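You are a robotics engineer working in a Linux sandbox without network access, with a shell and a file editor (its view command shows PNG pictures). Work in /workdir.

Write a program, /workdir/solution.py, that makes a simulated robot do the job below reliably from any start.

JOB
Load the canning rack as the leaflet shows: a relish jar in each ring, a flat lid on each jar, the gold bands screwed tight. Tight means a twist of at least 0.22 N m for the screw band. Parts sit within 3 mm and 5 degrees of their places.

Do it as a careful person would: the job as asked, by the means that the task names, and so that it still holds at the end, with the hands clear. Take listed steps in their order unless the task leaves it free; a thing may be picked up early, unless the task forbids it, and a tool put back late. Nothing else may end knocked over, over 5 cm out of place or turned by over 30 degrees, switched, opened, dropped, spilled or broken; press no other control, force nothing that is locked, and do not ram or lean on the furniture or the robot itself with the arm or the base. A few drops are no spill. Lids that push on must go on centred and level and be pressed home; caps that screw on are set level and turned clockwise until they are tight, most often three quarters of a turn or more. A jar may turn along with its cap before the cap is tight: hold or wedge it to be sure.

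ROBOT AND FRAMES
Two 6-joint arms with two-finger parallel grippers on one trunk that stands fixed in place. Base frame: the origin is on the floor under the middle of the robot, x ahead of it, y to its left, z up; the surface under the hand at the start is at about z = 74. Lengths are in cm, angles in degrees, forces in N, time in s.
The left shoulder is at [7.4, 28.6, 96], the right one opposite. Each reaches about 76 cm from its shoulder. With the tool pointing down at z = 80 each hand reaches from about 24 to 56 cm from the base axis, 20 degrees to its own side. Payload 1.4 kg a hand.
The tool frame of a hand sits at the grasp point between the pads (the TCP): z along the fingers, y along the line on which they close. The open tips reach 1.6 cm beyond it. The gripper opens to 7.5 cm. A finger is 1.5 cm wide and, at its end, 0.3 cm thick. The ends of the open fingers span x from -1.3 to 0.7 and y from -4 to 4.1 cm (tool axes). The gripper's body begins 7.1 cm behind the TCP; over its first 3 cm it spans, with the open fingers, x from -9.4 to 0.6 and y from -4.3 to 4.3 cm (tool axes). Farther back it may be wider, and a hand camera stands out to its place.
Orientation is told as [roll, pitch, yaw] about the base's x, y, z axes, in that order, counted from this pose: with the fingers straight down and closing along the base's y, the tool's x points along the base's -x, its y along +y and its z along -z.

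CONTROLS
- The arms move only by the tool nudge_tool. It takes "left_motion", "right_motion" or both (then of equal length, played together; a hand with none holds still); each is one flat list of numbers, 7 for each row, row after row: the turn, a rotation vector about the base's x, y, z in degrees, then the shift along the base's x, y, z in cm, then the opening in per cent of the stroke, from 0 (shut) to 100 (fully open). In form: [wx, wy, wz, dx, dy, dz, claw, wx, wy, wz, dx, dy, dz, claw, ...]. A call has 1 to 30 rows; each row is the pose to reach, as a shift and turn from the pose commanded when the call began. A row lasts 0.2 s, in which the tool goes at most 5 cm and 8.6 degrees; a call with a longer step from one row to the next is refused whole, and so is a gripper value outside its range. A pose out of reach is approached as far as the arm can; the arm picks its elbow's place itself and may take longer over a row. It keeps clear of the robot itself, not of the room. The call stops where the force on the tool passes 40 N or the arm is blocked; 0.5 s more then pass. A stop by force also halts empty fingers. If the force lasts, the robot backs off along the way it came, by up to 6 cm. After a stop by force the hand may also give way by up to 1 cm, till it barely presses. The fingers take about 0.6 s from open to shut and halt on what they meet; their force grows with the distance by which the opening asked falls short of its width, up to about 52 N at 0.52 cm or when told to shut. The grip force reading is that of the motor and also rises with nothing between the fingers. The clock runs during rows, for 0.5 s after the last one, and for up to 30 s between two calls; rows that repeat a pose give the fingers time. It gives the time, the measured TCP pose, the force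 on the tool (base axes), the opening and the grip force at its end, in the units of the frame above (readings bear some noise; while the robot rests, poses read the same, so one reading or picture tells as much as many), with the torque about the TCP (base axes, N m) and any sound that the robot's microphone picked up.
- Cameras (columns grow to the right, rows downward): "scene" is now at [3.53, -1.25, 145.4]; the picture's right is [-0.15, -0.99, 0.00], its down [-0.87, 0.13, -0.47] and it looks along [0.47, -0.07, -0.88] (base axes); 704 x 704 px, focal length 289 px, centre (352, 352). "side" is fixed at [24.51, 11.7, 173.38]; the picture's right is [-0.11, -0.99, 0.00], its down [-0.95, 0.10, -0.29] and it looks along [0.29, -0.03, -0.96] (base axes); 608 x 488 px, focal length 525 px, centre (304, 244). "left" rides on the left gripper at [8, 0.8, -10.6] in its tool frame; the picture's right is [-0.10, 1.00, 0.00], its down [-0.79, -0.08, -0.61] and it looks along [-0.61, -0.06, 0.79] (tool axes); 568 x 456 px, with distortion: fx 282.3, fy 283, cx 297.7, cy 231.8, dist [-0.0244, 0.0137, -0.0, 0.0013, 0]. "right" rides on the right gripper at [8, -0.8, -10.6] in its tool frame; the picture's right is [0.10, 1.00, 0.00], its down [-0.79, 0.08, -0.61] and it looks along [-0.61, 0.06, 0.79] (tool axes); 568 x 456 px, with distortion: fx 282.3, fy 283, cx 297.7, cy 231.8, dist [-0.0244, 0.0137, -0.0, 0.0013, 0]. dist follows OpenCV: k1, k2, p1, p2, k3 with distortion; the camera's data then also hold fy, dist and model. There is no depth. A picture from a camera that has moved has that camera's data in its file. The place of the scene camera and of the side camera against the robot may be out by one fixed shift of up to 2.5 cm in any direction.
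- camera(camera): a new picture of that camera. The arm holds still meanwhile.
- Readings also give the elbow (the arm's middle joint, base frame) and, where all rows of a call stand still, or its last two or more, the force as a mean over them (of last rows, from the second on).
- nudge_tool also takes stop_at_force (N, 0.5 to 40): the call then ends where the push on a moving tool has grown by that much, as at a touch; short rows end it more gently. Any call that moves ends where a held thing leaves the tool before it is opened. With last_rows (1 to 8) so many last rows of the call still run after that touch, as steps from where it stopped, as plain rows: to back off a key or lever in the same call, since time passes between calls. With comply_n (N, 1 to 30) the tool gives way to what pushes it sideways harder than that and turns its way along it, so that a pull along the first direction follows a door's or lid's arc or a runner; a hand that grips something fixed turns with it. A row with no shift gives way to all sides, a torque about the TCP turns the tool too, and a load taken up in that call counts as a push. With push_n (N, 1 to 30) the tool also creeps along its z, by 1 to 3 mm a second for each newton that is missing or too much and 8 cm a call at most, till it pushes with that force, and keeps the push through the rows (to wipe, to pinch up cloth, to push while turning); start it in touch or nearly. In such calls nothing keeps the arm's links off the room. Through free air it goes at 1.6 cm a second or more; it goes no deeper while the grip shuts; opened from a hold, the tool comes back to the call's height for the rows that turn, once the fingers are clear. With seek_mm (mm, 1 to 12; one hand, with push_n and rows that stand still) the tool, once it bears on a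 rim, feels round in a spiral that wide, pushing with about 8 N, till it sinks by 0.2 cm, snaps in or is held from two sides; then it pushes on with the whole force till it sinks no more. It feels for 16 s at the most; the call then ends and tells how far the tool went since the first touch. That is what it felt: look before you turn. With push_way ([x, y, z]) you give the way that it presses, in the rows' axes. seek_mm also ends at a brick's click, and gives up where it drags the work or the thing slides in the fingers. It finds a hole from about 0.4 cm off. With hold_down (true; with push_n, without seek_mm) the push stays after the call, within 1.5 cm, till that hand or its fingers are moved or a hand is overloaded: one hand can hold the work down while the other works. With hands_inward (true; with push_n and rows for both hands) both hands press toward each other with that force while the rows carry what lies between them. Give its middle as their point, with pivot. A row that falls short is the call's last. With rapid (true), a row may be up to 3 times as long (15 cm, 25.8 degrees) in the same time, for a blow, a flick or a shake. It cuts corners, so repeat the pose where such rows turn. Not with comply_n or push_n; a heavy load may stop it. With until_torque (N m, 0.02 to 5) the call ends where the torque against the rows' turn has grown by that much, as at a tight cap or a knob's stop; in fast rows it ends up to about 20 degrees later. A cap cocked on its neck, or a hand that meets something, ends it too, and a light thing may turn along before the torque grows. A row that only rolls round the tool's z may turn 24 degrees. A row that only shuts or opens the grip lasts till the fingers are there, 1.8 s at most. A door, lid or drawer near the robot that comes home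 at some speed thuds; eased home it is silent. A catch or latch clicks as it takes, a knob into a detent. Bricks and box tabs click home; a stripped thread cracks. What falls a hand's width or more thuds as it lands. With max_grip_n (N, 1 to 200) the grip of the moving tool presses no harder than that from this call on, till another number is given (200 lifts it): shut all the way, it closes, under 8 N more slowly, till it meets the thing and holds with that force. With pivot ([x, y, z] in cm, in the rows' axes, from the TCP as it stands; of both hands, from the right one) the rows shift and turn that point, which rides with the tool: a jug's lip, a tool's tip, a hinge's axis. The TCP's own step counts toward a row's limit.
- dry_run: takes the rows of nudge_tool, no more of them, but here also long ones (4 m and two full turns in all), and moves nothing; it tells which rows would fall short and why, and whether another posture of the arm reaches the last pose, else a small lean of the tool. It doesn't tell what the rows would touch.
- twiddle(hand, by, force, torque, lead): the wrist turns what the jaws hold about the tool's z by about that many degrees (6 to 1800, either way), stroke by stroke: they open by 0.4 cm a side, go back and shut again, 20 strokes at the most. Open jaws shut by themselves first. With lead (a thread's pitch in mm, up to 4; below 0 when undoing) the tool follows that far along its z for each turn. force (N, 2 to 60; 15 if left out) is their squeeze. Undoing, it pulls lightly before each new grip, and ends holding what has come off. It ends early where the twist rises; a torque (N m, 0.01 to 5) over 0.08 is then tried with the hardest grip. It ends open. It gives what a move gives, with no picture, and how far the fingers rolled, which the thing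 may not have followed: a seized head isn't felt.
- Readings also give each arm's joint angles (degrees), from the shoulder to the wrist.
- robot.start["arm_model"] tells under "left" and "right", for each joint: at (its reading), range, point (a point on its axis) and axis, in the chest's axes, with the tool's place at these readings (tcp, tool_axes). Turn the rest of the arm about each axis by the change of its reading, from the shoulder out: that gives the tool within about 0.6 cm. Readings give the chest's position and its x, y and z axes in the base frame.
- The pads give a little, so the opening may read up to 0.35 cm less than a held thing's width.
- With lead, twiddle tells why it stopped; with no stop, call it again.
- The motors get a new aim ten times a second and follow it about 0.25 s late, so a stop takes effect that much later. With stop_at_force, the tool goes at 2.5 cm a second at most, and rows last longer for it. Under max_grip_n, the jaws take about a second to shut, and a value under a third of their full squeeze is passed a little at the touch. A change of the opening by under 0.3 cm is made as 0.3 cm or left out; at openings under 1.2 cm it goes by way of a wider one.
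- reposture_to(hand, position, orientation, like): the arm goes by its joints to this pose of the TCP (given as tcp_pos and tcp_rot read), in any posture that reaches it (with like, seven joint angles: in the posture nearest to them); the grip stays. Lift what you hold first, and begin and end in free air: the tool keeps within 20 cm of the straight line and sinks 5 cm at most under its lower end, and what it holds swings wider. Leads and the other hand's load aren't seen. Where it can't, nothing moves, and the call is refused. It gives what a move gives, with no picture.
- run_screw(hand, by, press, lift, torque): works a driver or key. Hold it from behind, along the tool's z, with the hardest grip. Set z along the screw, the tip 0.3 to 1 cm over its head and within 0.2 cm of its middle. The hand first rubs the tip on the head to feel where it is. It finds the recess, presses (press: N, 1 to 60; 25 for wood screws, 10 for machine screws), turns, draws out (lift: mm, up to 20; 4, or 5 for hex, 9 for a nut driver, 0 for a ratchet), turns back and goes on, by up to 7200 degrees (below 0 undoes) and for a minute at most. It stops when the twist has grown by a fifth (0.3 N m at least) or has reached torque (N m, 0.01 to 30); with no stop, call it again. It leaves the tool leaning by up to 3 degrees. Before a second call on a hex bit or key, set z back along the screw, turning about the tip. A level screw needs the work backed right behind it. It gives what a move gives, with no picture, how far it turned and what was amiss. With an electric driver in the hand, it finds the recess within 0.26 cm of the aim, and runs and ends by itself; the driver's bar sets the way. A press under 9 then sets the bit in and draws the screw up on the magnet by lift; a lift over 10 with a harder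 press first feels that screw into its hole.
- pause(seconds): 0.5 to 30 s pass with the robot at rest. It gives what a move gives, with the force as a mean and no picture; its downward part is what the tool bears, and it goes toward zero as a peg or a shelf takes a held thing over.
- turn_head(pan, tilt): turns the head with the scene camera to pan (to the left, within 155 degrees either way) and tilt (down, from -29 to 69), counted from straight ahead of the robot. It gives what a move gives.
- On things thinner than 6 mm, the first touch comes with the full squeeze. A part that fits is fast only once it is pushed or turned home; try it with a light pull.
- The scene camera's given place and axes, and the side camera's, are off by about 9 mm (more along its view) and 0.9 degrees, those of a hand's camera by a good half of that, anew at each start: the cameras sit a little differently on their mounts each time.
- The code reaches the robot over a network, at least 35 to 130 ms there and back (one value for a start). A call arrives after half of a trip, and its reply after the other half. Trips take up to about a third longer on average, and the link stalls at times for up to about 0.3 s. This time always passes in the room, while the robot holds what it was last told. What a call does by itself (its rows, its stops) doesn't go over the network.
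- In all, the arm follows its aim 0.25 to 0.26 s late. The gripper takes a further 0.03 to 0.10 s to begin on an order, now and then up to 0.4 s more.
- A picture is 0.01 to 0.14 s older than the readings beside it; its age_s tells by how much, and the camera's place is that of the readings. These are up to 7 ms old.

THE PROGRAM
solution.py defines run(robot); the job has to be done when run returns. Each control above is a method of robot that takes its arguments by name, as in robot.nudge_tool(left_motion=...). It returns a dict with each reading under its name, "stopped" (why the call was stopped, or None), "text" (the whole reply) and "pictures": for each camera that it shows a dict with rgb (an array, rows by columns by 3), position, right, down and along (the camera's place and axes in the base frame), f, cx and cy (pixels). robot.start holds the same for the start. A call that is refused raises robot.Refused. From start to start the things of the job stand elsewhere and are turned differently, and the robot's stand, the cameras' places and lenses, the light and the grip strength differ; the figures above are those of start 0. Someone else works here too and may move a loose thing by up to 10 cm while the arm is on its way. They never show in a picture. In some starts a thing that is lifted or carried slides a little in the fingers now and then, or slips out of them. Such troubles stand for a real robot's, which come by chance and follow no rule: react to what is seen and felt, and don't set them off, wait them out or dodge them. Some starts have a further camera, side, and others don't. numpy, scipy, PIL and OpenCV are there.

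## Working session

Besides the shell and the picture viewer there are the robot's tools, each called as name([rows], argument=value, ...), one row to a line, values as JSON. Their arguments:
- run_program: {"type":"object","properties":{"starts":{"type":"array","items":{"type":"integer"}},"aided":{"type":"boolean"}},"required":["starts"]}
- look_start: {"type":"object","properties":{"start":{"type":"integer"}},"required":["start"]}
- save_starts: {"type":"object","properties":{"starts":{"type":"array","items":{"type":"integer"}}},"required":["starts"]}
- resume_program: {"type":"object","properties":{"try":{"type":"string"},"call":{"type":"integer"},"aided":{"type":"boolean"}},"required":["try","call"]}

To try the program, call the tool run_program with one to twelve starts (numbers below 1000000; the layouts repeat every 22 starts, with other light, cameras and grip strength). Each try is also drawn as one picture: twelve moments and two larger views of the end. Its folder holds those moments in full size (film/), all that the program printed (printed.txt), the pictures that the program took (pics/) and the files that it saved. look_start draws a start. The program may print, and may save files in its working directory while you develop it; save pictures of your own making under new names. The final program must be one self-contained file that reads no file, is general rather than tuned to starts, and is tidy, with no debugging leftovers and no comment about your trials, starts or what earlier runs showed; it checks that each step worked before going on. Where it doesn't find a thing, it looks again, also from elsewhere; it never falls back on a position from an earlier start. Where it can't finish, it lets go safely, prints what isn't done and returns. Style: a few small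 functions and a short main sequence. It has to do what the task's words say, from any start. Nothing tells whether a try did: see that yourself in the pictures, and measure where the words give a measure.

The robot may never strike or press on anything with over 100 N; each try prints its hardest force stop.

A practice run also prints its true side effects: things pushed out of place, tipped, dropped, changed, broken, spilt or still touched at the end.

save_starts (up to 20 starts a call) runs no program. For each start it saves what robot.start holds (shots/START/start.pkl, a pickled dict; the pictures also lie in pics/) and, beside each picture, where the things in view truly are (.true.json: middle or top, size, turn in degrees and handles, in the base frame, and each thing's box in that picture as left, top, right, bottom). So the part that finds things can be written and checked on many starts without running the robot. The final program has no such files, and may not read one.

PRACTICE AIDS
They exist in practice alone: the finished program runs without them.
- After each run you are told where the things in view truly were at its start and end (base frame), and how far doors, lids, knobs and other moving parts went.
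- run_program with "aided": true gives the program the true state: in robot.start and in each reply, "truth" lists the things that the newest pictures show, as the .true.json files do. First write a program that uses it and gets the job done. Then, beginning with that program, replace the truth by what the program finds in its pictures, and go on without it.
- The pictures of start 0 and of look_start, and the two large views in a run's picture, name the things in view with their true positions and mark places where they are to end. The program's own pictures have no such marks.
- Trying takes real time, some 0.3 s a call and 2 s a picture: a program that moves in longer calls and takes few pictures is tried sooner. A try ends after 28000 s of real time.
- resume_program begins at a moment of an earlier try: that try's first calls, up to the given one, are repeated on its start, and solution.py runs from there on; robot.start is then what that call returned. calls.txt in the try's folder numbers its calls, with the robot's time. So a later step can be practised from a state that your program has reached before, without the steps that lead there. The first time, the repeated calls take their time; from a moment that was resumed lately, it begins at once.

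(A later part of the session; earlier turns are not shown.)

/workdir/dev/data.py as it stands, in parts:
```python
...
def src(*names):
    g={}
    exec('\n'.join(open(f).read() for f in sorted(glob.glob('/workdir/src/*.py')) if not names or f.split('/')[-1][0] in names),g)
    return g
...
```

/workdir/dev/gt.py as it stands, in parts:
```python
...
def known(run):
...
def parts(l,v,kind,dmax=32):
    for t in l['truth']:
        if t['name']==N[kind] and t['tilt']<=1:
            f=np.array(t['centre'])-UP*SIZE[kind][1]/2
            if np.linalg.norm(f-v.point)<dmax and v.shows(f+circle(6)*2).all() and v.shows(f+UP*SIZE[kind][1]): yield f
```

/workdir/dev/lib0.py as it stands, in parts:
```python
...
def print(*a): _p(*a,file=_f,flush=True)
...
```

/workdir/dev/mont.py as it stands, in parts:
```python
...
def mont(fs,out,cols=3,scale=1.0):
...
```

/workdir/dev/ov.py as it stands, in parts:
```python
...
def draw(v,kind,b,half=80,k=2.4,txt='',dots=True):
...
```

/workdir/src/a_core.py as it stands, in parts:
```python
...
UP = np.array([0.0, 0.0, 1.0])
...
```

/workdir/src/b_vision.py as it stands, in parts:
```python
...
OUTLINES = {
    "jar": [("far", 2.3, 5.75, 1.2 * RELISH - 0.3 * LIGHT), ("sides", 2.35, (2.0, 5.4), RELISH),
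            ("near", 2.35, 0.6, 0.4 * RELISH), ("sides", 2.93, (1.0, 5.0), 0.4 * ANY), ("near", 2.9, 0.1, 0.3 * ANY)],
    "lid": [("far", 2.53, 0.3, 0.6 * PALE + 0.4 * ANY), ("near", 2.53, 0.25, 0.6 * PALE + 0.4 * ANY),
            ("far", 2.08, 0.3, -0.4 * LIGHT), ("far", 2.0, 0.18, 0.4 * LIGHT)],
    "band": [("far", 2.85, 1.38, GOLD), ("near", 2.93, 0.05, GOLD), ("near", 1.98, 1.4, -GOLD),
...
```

```bash
cd /workdir && cat src/g_skills.py dev/dbg.py
```

```text
# ---------------------------------------------------------------- looking about

LEVEL = {"rack": PLATE, "band": TABLE, "jar": TABLE, "lid": PEG}
LEAST = {"rack": 0.42, "band": 0.33, "jar": 0.38, "lid": 0.45}
SHARP = {"band": 0.3, "jar": 0.12, "lid": 0.15}
FIELD = grid(np.array([45.0, 10, 0]), 70, 0.7)


class Head:
    """The scene camera; its place is put right once the rack's is known."""

    def __init__(self, robot):
        self.robot, self.error = robot, np.zeros(3)

    def look(self):
        view = View(self.robot.camera(camera="scene")["pictures"]["scene"])
        view.point = view.point + self.error
        return view

    def find_rack(self):
        for pan, tilt in ((0, 60), (25, 55), (-25, 55), (0, 45)):
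            self.robot.turn_head(pan=pan, tilt=tilt)
            view = self.look()
            for centre in spot(view, "rack", FIELD + UP * PLATE, 1, LEAST["rack"]):
                return view, centre
        raise Trouble("the rack is not to be seen")


def park(arm, bench, aside=False):
    point, axes = (PARK - [0, 25, 0], aim(-90 * arm.side, 10)) if aside else (PARK, aim(0, 10))
    if span(arm.goal[0], point * [1, arm.side, 1]) > 3:
        travel(arm, bench, point * [1, arm.side, 1], axes)


def look_down(arm, bench, point, heading, pitch=20, height=19):
    """A picture of a point from a hand above it."""
    axes = aim(heading, pitch)
    camera = point + spin(heading) @ [-height * np.tan(np.radians(pitch + 14)), 0, height]
    travel(arm, bench, bench.nearest_free(arm, camera - axes @ arm.mount, axes), axes, rest=3)
    return arm.look()


def learn_arms(arms, bench):
    """Lets each hand view the rack from several sides and fits the arms to that; returns the rack's pose."""
    views = []
    for arm in arms:
        own = [look_down(arm, bench, bench.centre, arm.bearing(bench.centre) + swing * arm.side, pitch, height)
               for swing, pitch, height in ((55, 15, 21), (0, 5, 25), (0, 35, 17), (-55, 15, 21), (-65, 45, 15))]
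        park(arm, bench)
        arm.find_mount(own)
        sightings = [(view, sight_rack(view, bench.centre, bench.yaw)) for view in own]
        arm.sightings = [(*view.read, *seen) for view, seen in sightings if seen]
        views += [(view, seen) for view, seen in sightings if seen]
    if min(len(arm.sightings) for arm in arms) < 3:
        raise Trouble("the hands do not see the rack")
    centre, yaw, misfits = calibrate(arms, bench.centre)
    if misfits.max() > 8:
        raise Trouble("the rack has moved")
    for view, seen in views:
        view.point, view.axes = centre + spin(yaw) @ seen[0], spin(yaw) @ seen[1]
    return centre, max((yaw, yaw + 90), key=lambda turn: sum(handle_marks(view, centre, turn) for view, _ in views))


def note_parts(view, bench, cells):
    """Brings the list of loose parts up to date from a picture; returns those that it shows."""
    free = map_coordinates(bench.table, (cells - CELLS[0, 0]).T[:2], order=0) > 0
    cells = cells[free & (span(cells, bench.centre) > 11)] * [1, 1, 0]
    blank(view, bench.centre, 11, 0)
    for ring in np.flatnonzero(bench.held):
        blank(view, bench.ring(ring), 3.5, 8.5)
    whole, found = copy.copy(view), {}
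    whole.marks = view.marks.copy()
    for kind in ("band", "jar", "lid"):
        rough = spot(view, kind, cells + UP * LEVEL[kind], bench.wanted(kind), LEAST[kind])
        found[kind] = [fit(whole, kind, foot, 0.8, 0.03)[0] for foot in rough]
        unseen = [foot for foot in bench.loose[kind] if all(span(foot, other) > 4.5 for other in found[kind])]
        bench.loose[kind] = (found[kind] + sorted(unseen, key=view.shows))[:bench.wanted(kind)]
    bench.map_room()
    return found


def survey(head, arms, bench, kind):
    """Looks for the loose parts from the head, then with a hand out of its view, then from the hands."""
    for aside in (None, *arms):
        for arm in arms:
            park(arm, bench, arm is aside)
        note_parts(head.look(), bench, FIELD)
        if len(bench.loose[kind]) == bench.wanted(kind):
            break
    for point in sorted(CELLS[::15, ::15][bench.table[::15, ::15] > 2], key=lambda point: span(point, bench.centre))[:12]:
        if not bench.loose[kind]:
            arm, other = sorted(arms, key=lambda arm: span(point, arm.shoulder))
            park(other, bench)
            note_parts(look_down(arm, bench, point, arm.bearing(point), 15, 24), bench, grid(point, 20, 0.5))
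    if not bench.loose[kind]:
        raise Trouble(f"no loose {kind} is to be seen")


def refit(view, kind, guess, radius, doubt=0.25):
    foot, score = fit(view, kind, guess, radius, doubt)
    if score < SHARP[kind]:
        raise Trouble(f"the {kind} is not where it should be")
    return foot


# ---------------------------------------------------------------- picking up and putting down

def stand_off(plan, foot):
    axes = aim(plan.heading, plan.pitch)
    return hand_at(foot, plan.grip, axes) - axes[:, 2] * STAND_OFF, axes


def grasp(plan, foot):
    """From standing off, moves the open jaws round a part and shuts them."""
    arm, axes = plan.arm, aim(plan.heading, plan.pitch)
    arm.follow([stand_off(plan, foot), (hand_at(foot, plan.grip, axes), axes)], speed=4, rest=2)
    arm.settle()
    shut(arm, plan.grip)


def shut(arm, grip):
    arm.jaws(0, grip.force)
    if abs(arm.width - grip.width) > 0.4:
        raise Trouble(f"the {arm.name} hand has not got a proper hold")


def let_go(arm, claw):
    arm.jaws(claw)
    arm.load = None
    arm.move(arm.goal[0] - arm.goal[1][:, 2] * STAND_OFF, speed=6, rest=3)


def find_again(bench, kind, foot, plan):
    """Looks at a loose part from close by; returns where it stands now, or None if it has gone."""
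    arm = plan.arm
    arm.jaws(plan.grip.claw)
    found = note_parts(look_down(arm, bench, foot, plan.heading), bench, grid(foot, 16, 0.5))[kind]
    bench.loose[kind] = [other for other in bench.loose[kind] if other is not foot]
    return next((other for other in found if span(other, foot) < 4.5), None)


def pick_up(bench, kind, foot, plan):
    arm = plan.arm
    travel(arm, bench, *stand_off(plan, foot), rest=2)
    arm.settle(0.15)
    bench.loose[kind] = [other for other in bench.loose[kind] if other is not foot]
    foot = refit(arm.look(), kind, foot, 1.5)
    grasp(plan, foot)
    point, axes = arm.goal
    arm.load = kind, (foot - point) @ axes, axes.T
    if kind == "lid" and foot[2] > PEG - 0.6:
        bench.pegs.append(foot)
    arm.move(point + UP * 1.5 - axes[:, 2] * [1, 1, 0] * (kind == "jar"), speed=5)


def set_down(arm, bench, foot, heading, plan):
    """Stands what the hand holds on the table."""
    kind, held, _ = arm.load
    axes = aim(heading, plan.pitch)
    travel(arm, bench, foot + UP * 1.5 - axes @ held, axes)
    arm.settle(0.2)
    arm.rise(-1.6, speed=3, rest=2)
    let_go(arm, plan.grip.claw)
    bench.loose[kind].append(foot)


def bring_over(arm, bench, ring, axes):
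    """Holds the load over its ring and looks at both; returns where the load's foot is to go."""
    kind, held, upright = arm.load
    travel(arm, bench, bench.ring(ring) + UP * (SEAT[kind] + HOVER) - axes @ held, axes, rest=2)
    arm.settle(0.15)
    view = arm.look()
    bench.sight(view)
    point, axes = view.tool
    arm.load = kind, (refit(view, kind, point + axes @ held, 1.0) - point) @ axes, upright
    foot = bench.ring(ring)
    if kind != "jar":
        under = KINDS[KINDS.index(kind) - 1]
        foot[:2] = refit(view, under, foot + UP * SEAT[under], 1.0, 0.03)[:2]
    return foot + UP * SEAT[kind]


def lower(arm, foot, gap):
    """Lowers the load till it is exactly over foot, with a gap left."""
    point = foot - arm.goal[1] @ arm.load[1]
    arm.follow([(point + UP * max(gap, HOVER - 1), arm.goal[1]), (point + UP * gap, arm.goal[1])], speed=5, rest=2)
    arm.settle(0.04)


def lag(arm):
    return arm.pose[0][2] - arm.goal[0][2]


def seat_jar(arm, bench, ring, plan):
    for _ in range(3):
        lower(arm, bring_over(arm, bench, ring, aim(plan.heading, plan.pitch)), 3.7)
        arm.rise(-3.8, speed=3, rest=2)
        if lag(arm) < 0.8:
            return let_go(arm, BODY.claw)
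    raise Trouble("the jar does not go into its ring")


def seat_lid(arm, bench, ring, plan):
    foot = bring_over(arm, bench, ring, aim(plan.heading, plan.pitch))
    lower(arm, foot, 1.2)
    arm.rise(-0.95, speed=2, rest=2)
    let_go(arm, LID.claw)
    refit(arm.look(), "lid", foot, 0.5)


def swing(arm, foot, grip, pitch, start, end, **options):
    """Turns the hand about the upright axis through foot."""
    headings = np.linspace(start, end, int(abs(end - start) / 6) + 2)
    arm.follow([(hand_at(foot, grip, axes), axes) for axes in aim(headings, pitch)], **options)


def seat_band(arm, bench, ring, plan):
    """Sets the band on its jar and runs it down the thread, stroke by stroke."""
    foot = bring_over(arm, bench, ring, aim(plan.heading, plan.pitch))
    start, *_, end = stroke(arm, bench, foot, plan.pitch)
    lower(arm, foot, 1.8)
    grip, turned = BAND._replace(pad=arm.load[1], height=0), 0
    while turned < 600:
        level = foot + UP * max(0.5 - turned / 900, 0)
        if turned:
            arm.jaws(BAND.claw)
            grip, arm.load = BAND, None
            swing(arm, level, grip, plan.pitch, end, start, speed=15)
            arm.settle(0.1)
            shut(arm, grip)
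        arm.move(hand_at(level, grip, arm.goal[1]), speed=2, press=5)
        swing(arm, level, grip, plan.pitch, start, end, speed=15, press=5)
        arm.move(arm.goal[0])
        turned += start - end
    let_go(arm, BAND.claw)
    refit(arm.look(), "band", foot, 0.8)


def load_next(head, arms, bench):
    """Takes the next part to its place on the rack, or nearer if it is out of easy reach."""
    kind = KINDS[min(bench.held)]
    if not bench.loose[kind]:
        survey(head, arms, bench, kind)
    index, plan, ring = next_move(arms, bench, kind)
    arm = plan.arm
    park(arms[arms[0] is arm], bench)
    foot = find_again(bench, kind, bench.loose[kind][index], plan)
    if foot is None:
        return
    plan, seat = plan_for(arm, bench, kind, foot, ring)
    pick_up(bench, kind, foot, plan)
    if seat is None:
        return set_down(arm, bench, *free_spot(bench, kind, plan), plan)
    {"jar": seat_jar, "lid": seat_lid, "band": seat_band}[kind](arm, bench, ring, seat)
    bench.held[ring] += 1


# ---------------------------------------------------------------- tightening

def take_hold(bench, ring, plan, height):
    """Looks at a ring's band from above, then grips its jar or the band."""
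    arm = plan.arm
    arm.jaws(plan.grip.claw)
    top = bench.ring(ring) + UP * SEAT["band"]
    foot = refit(look_down(arm, bench, top, plan.heading, 30, 13), "band", top, 2) - UP * (SEAT["band"] - height)
    travel(arm, bench, *stand_off(plan, foot), rest=2)
    arm.settle(0.15)
    grasp(plan, foot)
    return foot


def tighten(bench, ring, hold, turn):
    """One hand holds the jar, gently enough to let it slip before the thread strips; the other turns the band."""
    take_hold(bench, ring, hold, 0)
    start, end = turn.heading + TWEAK, turn.heading - TWEAK
    foot, firm = take_hold(bench, ring, turn._replace(heading=start), SEAT["band"]), 0
    for _ in range(45):
        before = turn.arm.twist
        swing(turn.arm, foot, TURN, turn.pitch, start, end, speed=2, rest=3)
        firm += turn.arm.twist - before > 0.35
        if firm == 2:
            break
        turn.arm.jaws(TURN.claw)
        swing(turn.arm, foot, TURN, turn.pitch, end, start, speed=4)
        shut(turn.arm, TURN)
    for plan in (turn, hold):
        let_go(plan.arm, plan.grip.claw)
    for plan in (turn, hold):
        park(plan.arm, bench)
    if firm < 2:
        raise Trouble("the band does not get tight")


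def slide_rack(arms, bench, centre, yaw):
    """Slides the rack over the table by a handle, in as many holds as that takes."""
    for _ in range(6):
        if span(centre, bench.centre) < 1.5 and abs(wrap(yaw - bench.yaw)) < 6:
            return
        plan, end, route = way_to_slide(arms, route_to(bench, centre, yaw))
        arm, facing = plan.arm, plan.heading - bench.yaw
        park(arms[arms[0] is arm], bench)
        arm.jaws(HANDLE.claw)
        find_loaded_rack(arm, bench)
        plan = plan._replace(heading=bench.yaw + facing)
        travel(arm, bench, *stand_off(plan, bench.handle(end)))
        grasp(plan, bench.handle(end))
        turns = [aim(stop.yaw + facing, plan.pitch) for stop in route]
        arm.follow([(hand_at(stop.handle(end), HANDLE, axes), axes) for stop, axes in zip(route, turns)][1:], speed=3, rest=2)
        arm.settle(0.6)
        arm.trim = np.zeros(6)
        arm.move(*arm.pose)
        bench.centre, bench.yaw = route[-1].centre, route[-1].yaw
        let_go(arm, HANDLE.claw)
        find_loaded_rack(arm, bench)
        park(arm, bench)


def find_loaded_rack(arm, bench):
    """Takes the rack's pose from its plate or, failing that, from its bands."""
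    view = look_down(arm, bench, bench.centre, arm.bearing(bench.centre), 12, 26)
    if not bench.sight(view):
        rings = np.array([bench.ring(i) for i in range(4)])
        tops = np.array([refit(view, "band", ring + UP * SEAT["band"], 3, 0.1) for ring in rings])
        turn = ((tops - tops.mean(0)) @ [1, 1j, 0] * ((rings - bench.centre) @ [1, -1j, 0])).sum()
        bench.centre, bench.yaw = tops.mean(0) - UP * SEAT["band"], bench.yaw + np.degrees(np.angle(turn))


def tighten_next(arms, bench):
    """Tightens the band that the hands get at best; if they get at none, slides the rack to where they do."""
    ways = {ring: way_to_tighten(arms, bench, ring) for ring in range(4) if bench.held[ring] == 3}
    ring = min(ways, key=lambda ring: ways[ring][0].cost)
    if ways[ring][0].cost > 10:
        farthest = max(ways, key=lambda ring: sum(span(bench.ring(ring), arm.shoulder) for arm in arms))
        return slide_rack(arms, bench, *place_to_tighten(arms, bench, farthest))
    park(ways[ring][1].arm, bench)
    tighten(bench, ring, *ways[ring])
    bench.held[ring] = 4


# ---------------------------------------------------------------- the job

def prepare(head, arms):
    """Clears the view, finds the rack and learns the errors of the arms and the head."""
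    for arm in arms:
        arm.move(PARK * [1, arm.side, 1], aim(0, 10), speed=18)
    centre, yaw = learn_arms(arms, Bench(*head.find_rack()))
    view, seen = head.find_rack()
    if span(centre, seen) > 7:
        raise Trouble("the rack has moved")
    head.error = centre - seen
    view.point += head.error
    return Bench(view, centre, yaw)


def back_off(arms, bench):
    """After trouble: puts down what is held, lets go and takes the hands away."""
    for arm in sorted(arms, key=lambda arm: -arm.pose[0][2]):
        arm.sent, arm.goal, arm.trim = arm.read, arm.pose, np.zeros(6)
        if span(arm.goal[0], PARK * [1, arm.side, 1]) > 3:
            let_go(arm, 94)
            park(arm, bench)


def run(robot):
    head, arms = Head(robot), [Arm(robot, name) for name in SIDE]
    bench = prepare(head, arms)
    for _ in range(30):
        try:
            if min(bench.held) < 3:
                load_next(head, arms, bench)
            elif min(bench.held) < 4:
                tighten_next(arms, bench)
            else:
                slide_rack(arms, bench, *bench.home)
                break
        except Trouble as trouble:
            print(trouble)
            back_off(arms, bench)
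    for arm in arms:
        park(arm, bench)


import pickle, traceback, sys, time
np.set_printoptions(precision=2,suppress=True,linewidth=200)
_f=open('out.txt','w');LOG=[];TRUTH=[];CLOCK=[0,0];KNOWN={};STATE={}
NAMES={'jar':'relish jar','lid':'flat lid','band':'screw band','rack':'canning rack'}
def log(*a): print(f'[{CLOCK[1]} {CLOCK[0]:.0f}s]',*a,file=_f,flush=True)
_print=print
class Spy:
    def __init__(s,robot): s.r=robot;s.start=robot.start;s.Refused=robot.Refused
    def __getattr__(s,n):
        def call(**k):
            r=getattr(s.r,n)(**k);CLOCK[1]+=1
            if 'time_s' in r: CLOCK[0]=r['time_s']
            if 'truth' in r and r['truth']: TRUTH[:]=r['truth']
            extra=[l for l in r['text'].split('\n') if l and not l.startswith(('left_','right_','time_s','chest','head')) and 'joints allow' not in l]
            if n=='nudge_tool' and (r['stopped'] or extra): log('   !!',r['stopped'],*extra)
            return r
        return call
def keep(view,tag,**kw):
    d={k:v for k,v in view.__dict__.items() if k not in('marks','rgb')};d['rgb']=cv2.imencode('.png',view.rgb.astype(np.uint8))[1].tobytes()
    view.index=len(LOG);LOG.append(dict(tag=tag,view=d,truth=list(TRUTH),call=CLOCK[1],fits=[],**kw))
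def dump():
    if sys.exc_info()[0]: traceback.print_exc(file=_f)
    pickle.dump(LOG,open('log.pkl','wb'))
def true_of(kind,p,T=None):
    T=[t for t in (TRUTH if T is None else T) if t['name']==NAMES[kind]]
    if not T: return None
    t=dict(min(T,key=lambda t:np.linalg.norm(np.array(t['centre'])-UP*SIZE[kind][1]/2-p)));t['foot']=np.array(t['centre'])-UP*({'jar':3.9,'lid':.15,'band':.7,'rack':1.8}[kind]);return t
def ps(p): return f'{p.arm.name[0]}{"N" if p.grip is NECK else ""} p{p.pitch} h{p.heading:.0f} c{p.cost:.1f}' if p else None
def stack(ring):
    b=STATE['bench'];r=true_of('rack',UP);o=''
    if not r: return 'no rack'
    y=b.yaw+wrap(r['yaw']-b.yaw,90);c=r['foot']+spin(y+90*ring)@RING;base=c
    for k in KINDS:
        t=true_of(k,c+UP*SEAT[k])
        if t and span(t['foot'],c)<4: o+=f" {k} {t['foot']-base*[1,1,0]-UP*(PLATE+SEAT[k])} y{t['yaw']:.0f} t{t['tilt']}";base=t['foot'] if k=='jar' else base
    return o+f" rack {r['foot'][:2]} {r['yaw']:.0f}"
def hook(name,before=None,after=None,cls=None):
    f=getattr(cls,name) if cls else globals()[name]
    def g(*a,**k):
        if before: before(*a,**k)
        r=f(*a,**k)
        if after: after(r,*a,**k)
        return r
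    setattr(cls,name,g) if cls else globals().__setitem__(name,g)
def caller():
    return '/'.join([f.name for f in traceback.extract_stack() if f.name not in('g','caller','<lambda>','look','look_down','run','<listcomp>','<module>','load_next')][-1:])
hook('look',after=lambda v,a:keep(v,caller(),arm=a.name,load=a.load,rack=STATE.get('bench') and (STATE['bench'].centre,STATE['bench'].yaw,list(STATE['bench'].held))),cls=Arm)
hook('look',after=lambda v,a:keep(v,'scene'),cls=Head)
def _fit(r,view,kind,guess,radius,doubt=.3):
    if hasattr(view,'index'): LOG[view.index]['fits'].append((kind,guess,radius,doubt,*r))
    if doubt!=.03 or radius!=.8:
        t=true_of(kind,r[0]);log(f'   fit#{view.index} {kind} moved {r[0]-guess} s{r[1]:.2f}',(f"err {r[0]-t['foot']} t{t['tilt']}" if t else ''))
hook('fit',after=_fit)
def _sight(r,b,v):
    t=true_of('rack',UP);log(f'   sight#{v.index}',r,(f"err {b.centre-t['foot']} {wrap(b.yaw-t['yaw'],180):.1f}" if t else ''))
hook('sight',after=_sight,cls=Bench)
def _note(r,v,b,c):
    o=''
    for k in KINDS:
        for f in r[k]:
            t=true_of(k,f);o+=f' {k[0]}({f[0]:.0f},{f[1]:.0f})'+(f"{span(f,t['foot']):.1f}" if t else '?')
    log(f' note#{v.index}',o,[len(b.loose[k]) for k in KINDS])
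hook('note_parts',after=_note)
hook('calibrate',after=lambda r,arms,c:log('cal',r[0],round(r[1]),r[2],*[a.mount for a in arms]))
def _prep(b,h,arms):
    STATE.update(bench=b,head=h,arms=arms);t=true_of('rack',UP);log('bench',b.centre,round(b.yaw),'head',h.error,t and (t['foot'],t['yaw']))
hook('prepare',after=_prep)
hook('next_move',after=lambda r,arms,b,k:log('NEXT',k,b.loose[k][r[0]],ps(r[1]),'ring',r[2]))
hook('plan_for',after=lambda r,*a:log(' plan',ps(r[0]),'->',ps(r[1])))
hook('shut',after=lambda r,a,g:log(f'   shut w{a.width} trim{a.trim[:3]}'))
hook('bring_over',after=lambda r,a,b,ring,ax:(STATE.update(ring=ring),log('   over: held',a.load[1],'target-ring',r-b.ring(ring))))
hook('lower',after=lambda r,a,f,g:log('   low',stack(STATE['ring'])))
for n in('seat_jar','seat_lid','seat_band'): hook(n,after=lambda r,a,b,ring,p:log(' SEATED',stack(ring)))
hook('swing',after=lambda r,a,f,g,p,s,e,**k:s>e and log(f'   swing {s-e:.0f} miss {a.pose[0]-a.goal[0]} {rotvec(a.pose[1]@a.goal[1].T)} tw{a.twist}',stack(STATE['ring'])))
hook('tighten',before=lambda b,ring,h,t:(STATE.update(ring=ring),log('TIGHTEN',ring,ps(h),ps(t))),after=lambda r,b,ring,h,t:log(' TIGHT',stack(ring)))
hook('take_hold',after=lambda r,b,ring,p,h:log(f'   hold tw{p.arm.twist}',stack(ring)))
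hook('way_to_slide',after=lambda r,arms,route:log('SLIDE',ps(r[0]),r[1],route[0].centre,round(route[0].yaw),'->',r[2][-1].centre,round(r[2][-1].yaw)))
hook('set_down',before=lambda a,b,f,h,p:log(' SETDOWN',f))
def _back(*a):
    log('TROUBLE',sys.exc_info()[1],'@',[f.name for f in traceback.extract_tb(sys.exc_info()[2]) if f.name!='g'][1:]);STATE['n']=STATE.get('n',0)+1
    if STATE['n']>MAX_TROUBLE: raise SystemError('too much trouble')
hook('back_off',before=_back)
MAX_TROUBLE=3
_run=run
def run(robot):
    t0=time.time()
    try:
        robot=Spy(robot);_run(robot)
    except Exception: traceback.print_exc(file=_f)
    finally:
        try:
            if 'head' in STATE:
                STATE['head'].look()
                for i in range(4): log('END',i,STATE['bench'].held[i],stack(i))
        finally: log('real',round(time.time()-t0));dump()
```

```bash
cd /workdir && cat dev/gt.py dev/t20.py dev/ov.py dev/sim.py dev/t16.py dev/data.py dev/t9.py dev/build.sh; ls runs | tail -30; ls runs/017_start1
```

```text
"""Builds a set of hand views whose camera pose is known from the rack, with the true feet of the parts."""
from data import *
import os
globals().update(src('a','b','c'))
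N={'jar':'relish jar','lid':'flat lid','band':'screw band'}
def known(run):
    f=f'/workdir/runs/{run}/gt.pkl';L=views(run,View)
    if os.path.exists(f): P=pickle.load(open(f,'rb'))
    else:
        P={}
        for i,l in enumerate(L):
            v=l['view'];t=[t for t in l.get('truth') or [] if t['name']=='canning rack']
            if not t or v.rgb.shape[0]!=456: continue
            c=np.array([*t[0]['centre'][:2],PLATE]);o=sight_rack(v,c,t[0]['yaw'])
            if o is not None: P[i]=c+spin(t[0]['yaw'])@o[0],spin(t[0]['yaw'])@o[1]
        pickle.dump(P,open(f,'wb'))
    for i,(p,a) in P.items():
        l=L[i];v=l['view']
        if np.linalg.norm(p-v.point)>4: continue
        v.point,v.axes=p,a;yield i,l,v
def parts(l,v,kind,dmax=32):
    for t in l['truth']:
        if t['name']==N[kind] and t['tilt']<=1:
            f=np.array(t['centre'])-UP*SIZE[kind][1]/2
            if np.linalg.norm(f-v.point)<dmax and v.shows(f+circle(6)*2).all() and v.shows(f+UP*SIZE[kind][1]): yield f
from gt import *
runs=['008_start1','009_start1']+[r.split('/')[-1] for r in sorted(glob.glob('/workdir/runs/01[67]*'))]
R=np.arange(1.8,3.3,.03);Z=np.arange(8.4,-.5,-.06);acc={};n=0;ims=[]
for run in runs:
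  for i,l,v in known(run):
    for f in parts(l,v,'jar',30):
        n+=1;t=v.point-f;a0=np.arctan2(t[1],t[0]);D=np.hypot(*t[:2])
        G=cv2.GaussianBlur(np.log(v.rgb+8),(0,0),.8);E=np.minimum(np.sqrt((cv2.Sobel(G,-1,1,0)**2+cv2.Sobel(G,-1,0,1)**2).sum(2)),.8)
        for name,ang in (('far',np.pi+np.linspace(-1.3,1.3,24)),('near',np.linspace(-1.2,1.2,24)),('sides',np.arccos(2.8/D)*np.array([1,-1]))):
            o=np.c_[np.cos(a0+ang),np.sin(a0+ang),0*ang]
            P=f+R[None,:,None,None]*o+Z[:,None,None,None]*UP
            acc.setdefault(name+' edge',[]).append(np.nanmean(v.sample(E,P),2));acc.setdefault(name+' relish',[]).append(np.nanmean(v.sample(v.marks,P)[...,0],2))
print(n)
for k in sorted(acc):
    m=np.nanmean(acc[k],0);m=(m-m.min())/np.ptp(m);im=cv2.resize(cv2.applyColorMap((m*255).astype(np.uint8),cv2.COLORMAP_TURBO),None,fx=5,fy=5)
    for z in range(9): y=int((8.4-z)/.06*5+2);cv2.line(im,(0,y),(20,y),(255,255,255));cv2.putText(im,str(z),(22,y+4),0,.45,(255,255,255))
    for r in (2,2.25,2.5,2.75,3): x=int((r-1.8)/.03*5+2);cv2.line(im,(x,0),(x,999),(255,255,255));cv2.putText(im,str(r),(x+2,738),0,.35,(255,255,255))
    cv2.putText(im,k,(50,14),0,.5,(255,255,255));ims.append(im)
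mont(ims,'/workdir/view/a.png',6)
from data import *
globals().update(src())
def draw(v,kind,b,half=80,k=2.4,txt='',dots=True):
    u=v.project(b+UP*(4 if kind=='jar' else .5)).astype(int);im=cv2.copyMakeBorder(v.rgb[...,::-1],half,half,half,half,0)[max(u[1],0):u[1]+2*half,max(u[0],0):u[0]+2*half]
    im=cv2.resize(np.clip(im*1.2,0,255).astype(np.uint8),None,fx=k,fy=k,interpolation=cv2.INTER_CUBIC)
    step=np.linspace(-1,1,20);t=v.point-b
    for part,r,h,w in OUTLINES[kind]*dots:
        a={"near": 1.35 * step, "far": np.pi + 1.6 * step, "sides": 1.4 * np.sign(step)}[part]+np.arctan2(t[1],t[0])
        P=b+np.c_[np.cos(a)*r,np.sin(a)*r,np.interp(abs(step),[0,1],np.broadcast_to(h,2))]
        for p in (v.project(P)-u+half+.5)*k: cv2.circle(im,tuple(p.astype(int)),1,(255,255,0),-1)
    cv2.putText(im,txt,(3,14),0,.5,(0,255,255),1)
    return im
if __name__=='__main__':
    ims=[];full=False
    for a in sys.argv[1:]:
        if a=='full': full=True
        elif '_' in a: L=views(a,View)
        else:
            l=L[int(a)];v=l['view']
            if full or not l['fits']:
                im=np.clip(v.rgb[...,::-1]*1.1,0,255).astype(np.uint8);im=cv2.resize(im,None,fx=.8*568/im.shape[1],fy=.8*568/im.shape[1],interpolation=cv2.INTER_AREA);cv2.putText(im,f"{a} {l['tag']}",(3,14),0,.5,(0,255,255),1);ims.append(im)
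            else:
                for f in l['fits']: ims.append(draw(v,f[0],f[4],txt=f"{a} {l['tag']} {f[5]:.2f}"))
    mont(ims,'/workdir/view/a.png',4)
from data import *
import time
globals().update(src())
NAMES={'jar':'relish jar','lid':'flat lid','band':'screw band','rack':'canning rack'}
class R: pass
def bench_of(s,r):
    c=np.array([*r['centre'][:2],PLATE]);fs=sorted(glob.glob(f'/workdir/runs/*_start{s}/log.pkl'));fs=[f for f in fs if f.split('/')[-2]>='016']
    v=views(fs[0].split('/')[-2],View)[0]['view'] if fs else View(pickle.load(open(f'/workdir/shots/{s}/start.pkl','rb'))['pictures']['scene'])
    v.point=v.point+c-spot(v,'rack',grid(c,8,.5),1,.1)[0];b=Bench(v,c,r['yaw'])
    if not fs: b.paper[:]=b.standing[:]=False;b.paper[0,0]=b.standing[0,0]=True
    return b
def setup(s):
    r=R();r.start=pickle.load(open(f'/workdir/shots/{s}/start.pkl','rb'));arms=[Arm(r,'left'),Arm(r,'right')]
    T=truth(s)+(truth(s+22) if s<18 else []);r=[t for t in T if t['name']=='canning rack'][0];b=bench_of(s,r)
    for t in T:
        for k in KINDS:
            f=np.array(t['centre'])-UP*SIZE[k][1]/2
            if t['name']==NAMES[k] and all(np.linalg.norm(f-g)>2 for g in b.loose[k]) and t['tilt']<10: b.loose[k].append(f)
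        if t['name']=='canning rack': b.centre=np.array([*t['centre'][:2],PLATE]);b.yaw=t['yaw']
    b.pegs=list(b.loose['lid']);b.map_room()
    return arms,b
def ps(p): return f'{p.arm.name[0]}{"N" if p.grip is NECK else ""} p{p.pitch} h{p.heading:.0f} c{p.cost:.1f}'
if __name__=='__main__':
  for s in map(int,sys.argv[1:]):
    arms,b=setup(s);t0=time.time();print('==',s,[len(v) for v in b.loose.values()])
    for kind in KINDS:
        out=''
        while b.loose[kind]:
            try: i,p,ring=next_move(arms,b,kind)
            except Trouble as e: out+=str(e);b.held=[KINDS.index(kind)+1]*4;b.loose[kind]=[];break
            f=b.loose[kind].pop(i)
            if ring is None:
                p.arm.goal=f,None;spot,h=free_spot(b,kind,p);b.loose[kind].append(spot);out+=f'RELAY {ps(p)} {f[:2]}->{spot[:2]} | '
            else:
                q=ways_to_seat([p.arm],b,kind,ring)[p.arm,p.grip,p.pitch];b.held[ring]+=1;out+=f'{ps(p)} -> h{q.heading:.0f} c{q.cost:.1f} | '
        b.held=[KINDS.index(kind)+1]*4
        print('  ',kind,out)
    print('   time',round(time.time()-t0))
from sim import *
for s in map(int,sys.argv[1:]):
    arms,b=setup(s);b.held=[3]*4;b.loose={k:[] for k in KINDS};o='';t0=time.time();home=b.centre,b.yaw
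    def slide(c,y):
        global b,o
        p,end,R=way_to_slide(arms,route_to(b,c,y));b=R[-1];o+=f'[{ps(p)} e{end} -> {b.centre[0]:.0f},{b.centre[1]:.0f},{b.yaw:.0f}] '
    try:
      for n in range(16):
        rings=[r for r in range(4) if b.held[r]<4]
        if not rings: break
        W={r:way_to_tighten(arms,b,r) for r in rings};r=min(W,key=lambda r:W[r][0].cost)
        if W[r][0].cost<10: b.held[r]=4;o+=f'{r}:{W[r][0].cost:.1f} '
        else: slide(*place_to_tighten(arms,b,max(rings,key=lambda r:sum(span(b.ring(r),a.shoulder) for a in arms))))
      for n in range(3):
        if span(b.centre,home[0])>2 or abs(wrap(b.yaw-home[1]))>10: slide(*home)
    except Trouble as e: o+=str(e)
    print(s,f'{home[0][0]:.0f},{home[0][1]:.0f},{home[1]:.0f}',len(b.pegs),o,round(time.time()-t0,1))
import sys,pickle,glob,cv2,numpy as np
sys.path.insert(0,'/workdir/dev')
from mont import mont
from lay import truth
np.set_printoptions(precision=2,suppress=True,linewidth=200)
def src(*names):
    g={}
    exec('\n'.join(open(f).read() for f in sorted(glob.glob('/workdir/src/*.py')) if not names or f.split('/')[-1][0] in names),g)
    return g
def views(run,View):
    out=[]
    for l in pickle.load(open(f'/workdir/runs/{run}/log.pkl','rb')):
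        if 'view' in l:
            v=View.__new__(View);v.__dict__.update(l['view'])
            if not isinstance(v.rgb,np.ndarray): v.rgb=cv2.imdecode(np.frombuffer(v.rgb,np.uint8),1)
            v.rgb=v.rgb.astype(np.float32);l=dict(l,view=v);out.append(l)
    return out
from data import *
import time
globals().update(src())
N={'rack':'canning rack','lid':'flat lid'}
Z={'jar':74,'lid':76.2,'band':74,'rack':74.8}
def rep(tag,v,T):
    out=f'{tag}: ';w=copy.copy(v)
    for kind in N:
        C=np.mgrid[15:88:.7,-55:76:.7,0:1].reshape(3,-1).T+UP*Z[kind]
        if kind!='rack': C=C[~lf[np.round(C[:,0]).astype(int),np.round(C[:,1]+75).astype(int)]]
        P=np.array([t['centre'] for t in T if t['name']==N[kind]]).reshape(-1,3)
        out+=kind+' '
        for n in range(5 if kind!='rack' else 1):
            m=v.marks.copy();F=spot(v,kind,C,1,.1)
            if not F:break
            w.marks=m;p=F[0];sc=presence(w,kind,p[None])[0];C=C[np.linalg.norm(C-p,axis=1)>5]
            if n==4: v.marks[:]=m
            out+=f"{sc*100:.0f}"+(' ' if len(P) and np.linalg.norm(P[:,:2]-p[:2],axis=1).min()<5 else 'x ')
        if kind=='rack': lf=leaflet_cells(v,p)
        out+='| '
    print(out)
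    im=np.nan_to_num(v.sample(v.rgb,CELLS))[...,::-1].astype(np.uint8).copy();im[lf,0]=255
    ims.append(cv2.resize(im[::-1,::-1],None,fx=2,fy=2))
ims=[]
for s in (0,3,4,7,12,20):
    L=views(f'016_start{s}',View);T=L[0]['truth'];rep(s,L[0]['view'],T)
for s in (1,2,6,8,9,11,13,17,18,21,22,33):
    v=View(pickle.load(open(f'/workdir/shots/{s}/start.pkl','rb'))['pictures']['scene']);T=truth(s)+truth((s+22)%44 if s<18 else s-22 if s>21 else s);rep(s,v,T)
mont(ims,'/workdir/view/a.png',6)
cd /workdir && cat src/*.py dev/dbg.py "$@" > solution.py && python3 -m py_compile solution.py && wc -l solution.py
003_start3
004_start1
005_start1
006_start1
006_start12
006_start13
006_start9
007_start1
008_start1
009_start1
010_start1
011_start1
012_start1
013_start1
014_start1
015_start1
016_start0
016_start12
016_start20
016_start3
016_start4
016_start7
017_start0
017_start1
017_start13
calls.txt
film
film.png
gt.pkl
log.pkl
out.txt
pics
printed.txt
solution.py
```

View /workdir/start0/pics/000_scene.png

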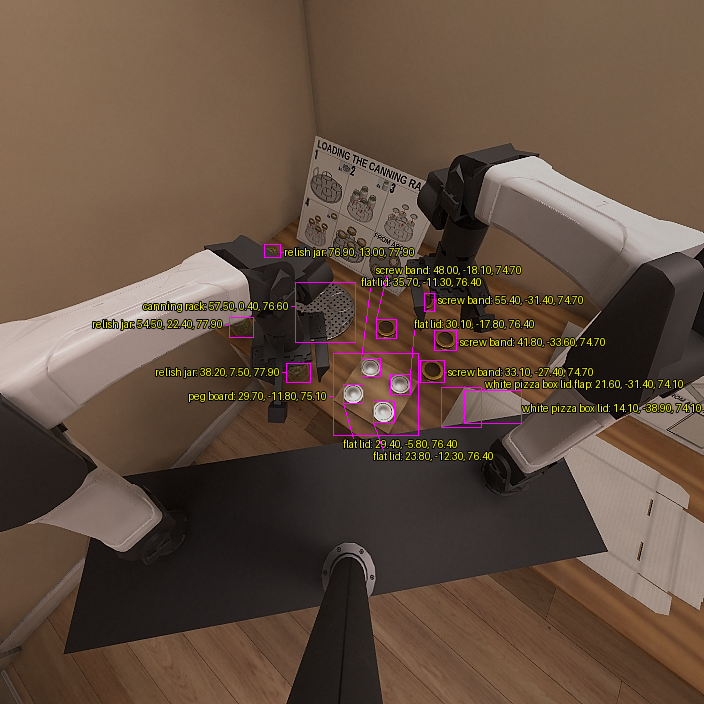

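```bash
cd /workdir && nproc && cat > dev/t21.py <<'E'
from gt import *
G=src('a','b','c')
runs=['008_start1','009_start1']+[r.split('/')[-1] for r in sorted(glob.glob('/workdir/runs/01[67]*'))]
DATA={k:[] for k in N}
for run in runs:
  for i,l,v in known(run):
    for k in N:
      for f in parts(l,v,k,32): DATA[k].append((run,i,v,f))
def ev(kind,doubt=.25,show=False):
    rng=np.random.default_rng(0);E=[]
    for run,i,v,f in DATA[kind]:
        g=f+np.r_[rng.normal(0,.4,2),0]
        b,s=G['fit'](v,kind,g,1.5,doubt);d=(f-v.point)*[1,1,0];D=np.linalg.norm(f-v.point);d/=np.linalg.norm(d)
        E.append([(b-f)@d,(b-f)@np.cross(UP,d),(b-f)[2],s,G['presence'](v,kind,f[None])[0],D])
        if show and np.linalg.norm(b-f)>.5: print(run,i,f,np.array(E[-1]))
    E=np.array(E);print(kind,len(E),'med',np.median(E,0),'mad',1.5*np.median(abs(E-np.median(E,0)),0),'bad',(np.linalg.norm(E[:,:3],axis=1)>.5).sum(),'p10',np.percentile(E[:,3:5],10,axis=0))
    return E
if __name__=='__main__':
    for k in N: ev(k)
    R,Go,P,L,A=np.eye(5)
    G['OUTLINES']['jar']=[("far", 2.17, 6.6, 1.2 * R - 0.3 * L), ("sides", 2.6, (1.5, 5.0), R),("near", 2.55, 0.9, 0.4 * R), ("sides", 2.92, (1.0, 5.0), 0.4 * A), ("near", 2.85, 0.1, 0.3 * A)]
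    ev('jar',show=True)
E
cd dev && time python3 t21.py 2>&1 | grep -v Warn
```

```text
2
jar 71 med [-0.26  0.01  0.02  0.21  0.27 21.01] mad [1.06 0.19 0.11 0.06 0.12 2.69] bad 60 p10 [0.17 0.17]
lid 89 med [ 0.05  0.03 -0.01  0.48  0.87 24.93] mad [0.18 0.12 0.09 0.12 0.19 7.41] bad 12 p10 [ 0.19 -0.26]
band 45 med [ 0.01 -0.03 -0.06  0.64  0.8  15.01] mad [0.15 0.05 0.06 0.06 0.08 0.1 ] bad 0 p10 [0.34 0.38]
008_start1 2 [42.5 43.  74. ] [-0.45  0.32  0.14  0.19  0.28 28.26]
008_start1 3 [42.5 43.  74. ] [-0.35  0.36  0.1   0.25  0.4  28.27]
008_start1 17 [34.4  7.  74.8] [-1.36  0.62  0.06  0.22  0.26 20.91]
008_start1 19 [34.4  7.  74.8] [ 0.48  0.19 -0.01  0.2   0.21 20.26]
008_start1 28 [33.6  8.2 74.8] [ 0.56  0.12  0.13  0.18  0.17 21.02]
008_start1 29 [33.6  8.2 74.8] [ 0.63 -0.24  0.21  0.17  0.15 21.04]
008_start1 30 [33.6  8.2 74.8] [ 0.65 -0.22  0.21  0.15  0.18 21.01]
009_start1 1 [33.6  8.2 74.8] [ 1.03 -0.08  0.27  0.15  0.17 21.72]
009_start1 2 [33.6  8.2 74.8] [ 0.84 -0.34  0.2   0.17  0.17 21.7 ]
009_start1 3 [33.6  8.2 74.8] [ 0.9  -0.36  0.22  0.19  0.12 21.44]
009_start1 4 [33.6  8.2 74.8] [ 0.86 -0.35  0.05  0.21  0.15 21.29]
009_start1 5 [33.6  8.2 74.8] [ 0.86 -0.34  0.18  0.19  0.16 21.17]
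009_start1 6 [33.7  8.  74.8] [ 1.07 -0.39  0.11  0.2   0.14 21.1 ]
009_start1 8 [33.6  8.1 74.8] [-1.09  0.46  0.04  0.16  0.18 20.46]
009_start1 9 [33.8  8.1 74.8] [-1.12  0.43 -0.1   0.15  0.18 20.43]
009_start1 11 [33.7  8.  74.8] [-1.56  0.69 -0.1   0.19  0.19 20.39]
009_start1 12 [33.7  8.  74.8] [-0.49  0.34  0.08  0.15  0.17 20.44]
009_start1 14 [33.6  8.  74.9] [-1.6  -0.57  0.03  0.14  0.19 20.31]
009_start1 15 [33.6  8.  74.9] [-1.06 -0.3   0.05  0.15  0.2  20.29]
016_start0 5 [38.2  7.5 74. ] [ 1.11  0.08 -0.22  0.42  0.61 27.64]
016_start20 2 [44.8 19.9 74. ] [ 0.67 -0.19 -0.06  0.36  0.4  27.18]
017_start13 14 [35.4 26.9 74. ] [ 1.47 -0.24  0.2   0.33  0.38 22.92]
017_start13 15 [35.4 26.9 74. ] [ 1.22 -0.27  0.31  0.31  0.38 19.32]
017_start13 25 [41.1  2.7 74.8] [ 0.58  0.06 -0.13  0.28  0.47 24.57]
jar 71 med [ 0.04  0.04  0.05  0.27  0.38 21.01] mad [0.44 0.16 0.13 0.13 0.25 2.69] bad 24 p10 [0.16 0.16]
real	0m13.719s
user	0m12.408s
sys	0m1.294s
```

```bash
cd /workdir/dev && cat > t22.py <<'E'
from t21 import *
import ov
R,Go,P,L,A=np.eye(5)
ov.OUTLINES['jar']=[("far", 2.17, 6.6, 1.2 * R - 0.3 * L), ("sides", 2.6, (1.5, 5.0), R),("near", 2.55, 0.9, 0.4 * R), ("sides", 2.92, (1.0, 5.0), 0.4 * A), ("near", 2.85, 0.1, 0.3 * A)]
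D=[d for d in DATA['jar'] if not d[0].startswith('009') and not (d[0].startswith('008') and d[1]>16)]
print(len(D))
ims=[ov.draw(v,'jar',f,half=64,k=2.3,txt=f'{run[4:]} {i}') for run,i,v,f in D[::2][:20]]
mont(ims,'/workdir/view/a.png',5)
E
python3 t22.py 2>&1 | grep -v Warn
```

```text
41
```

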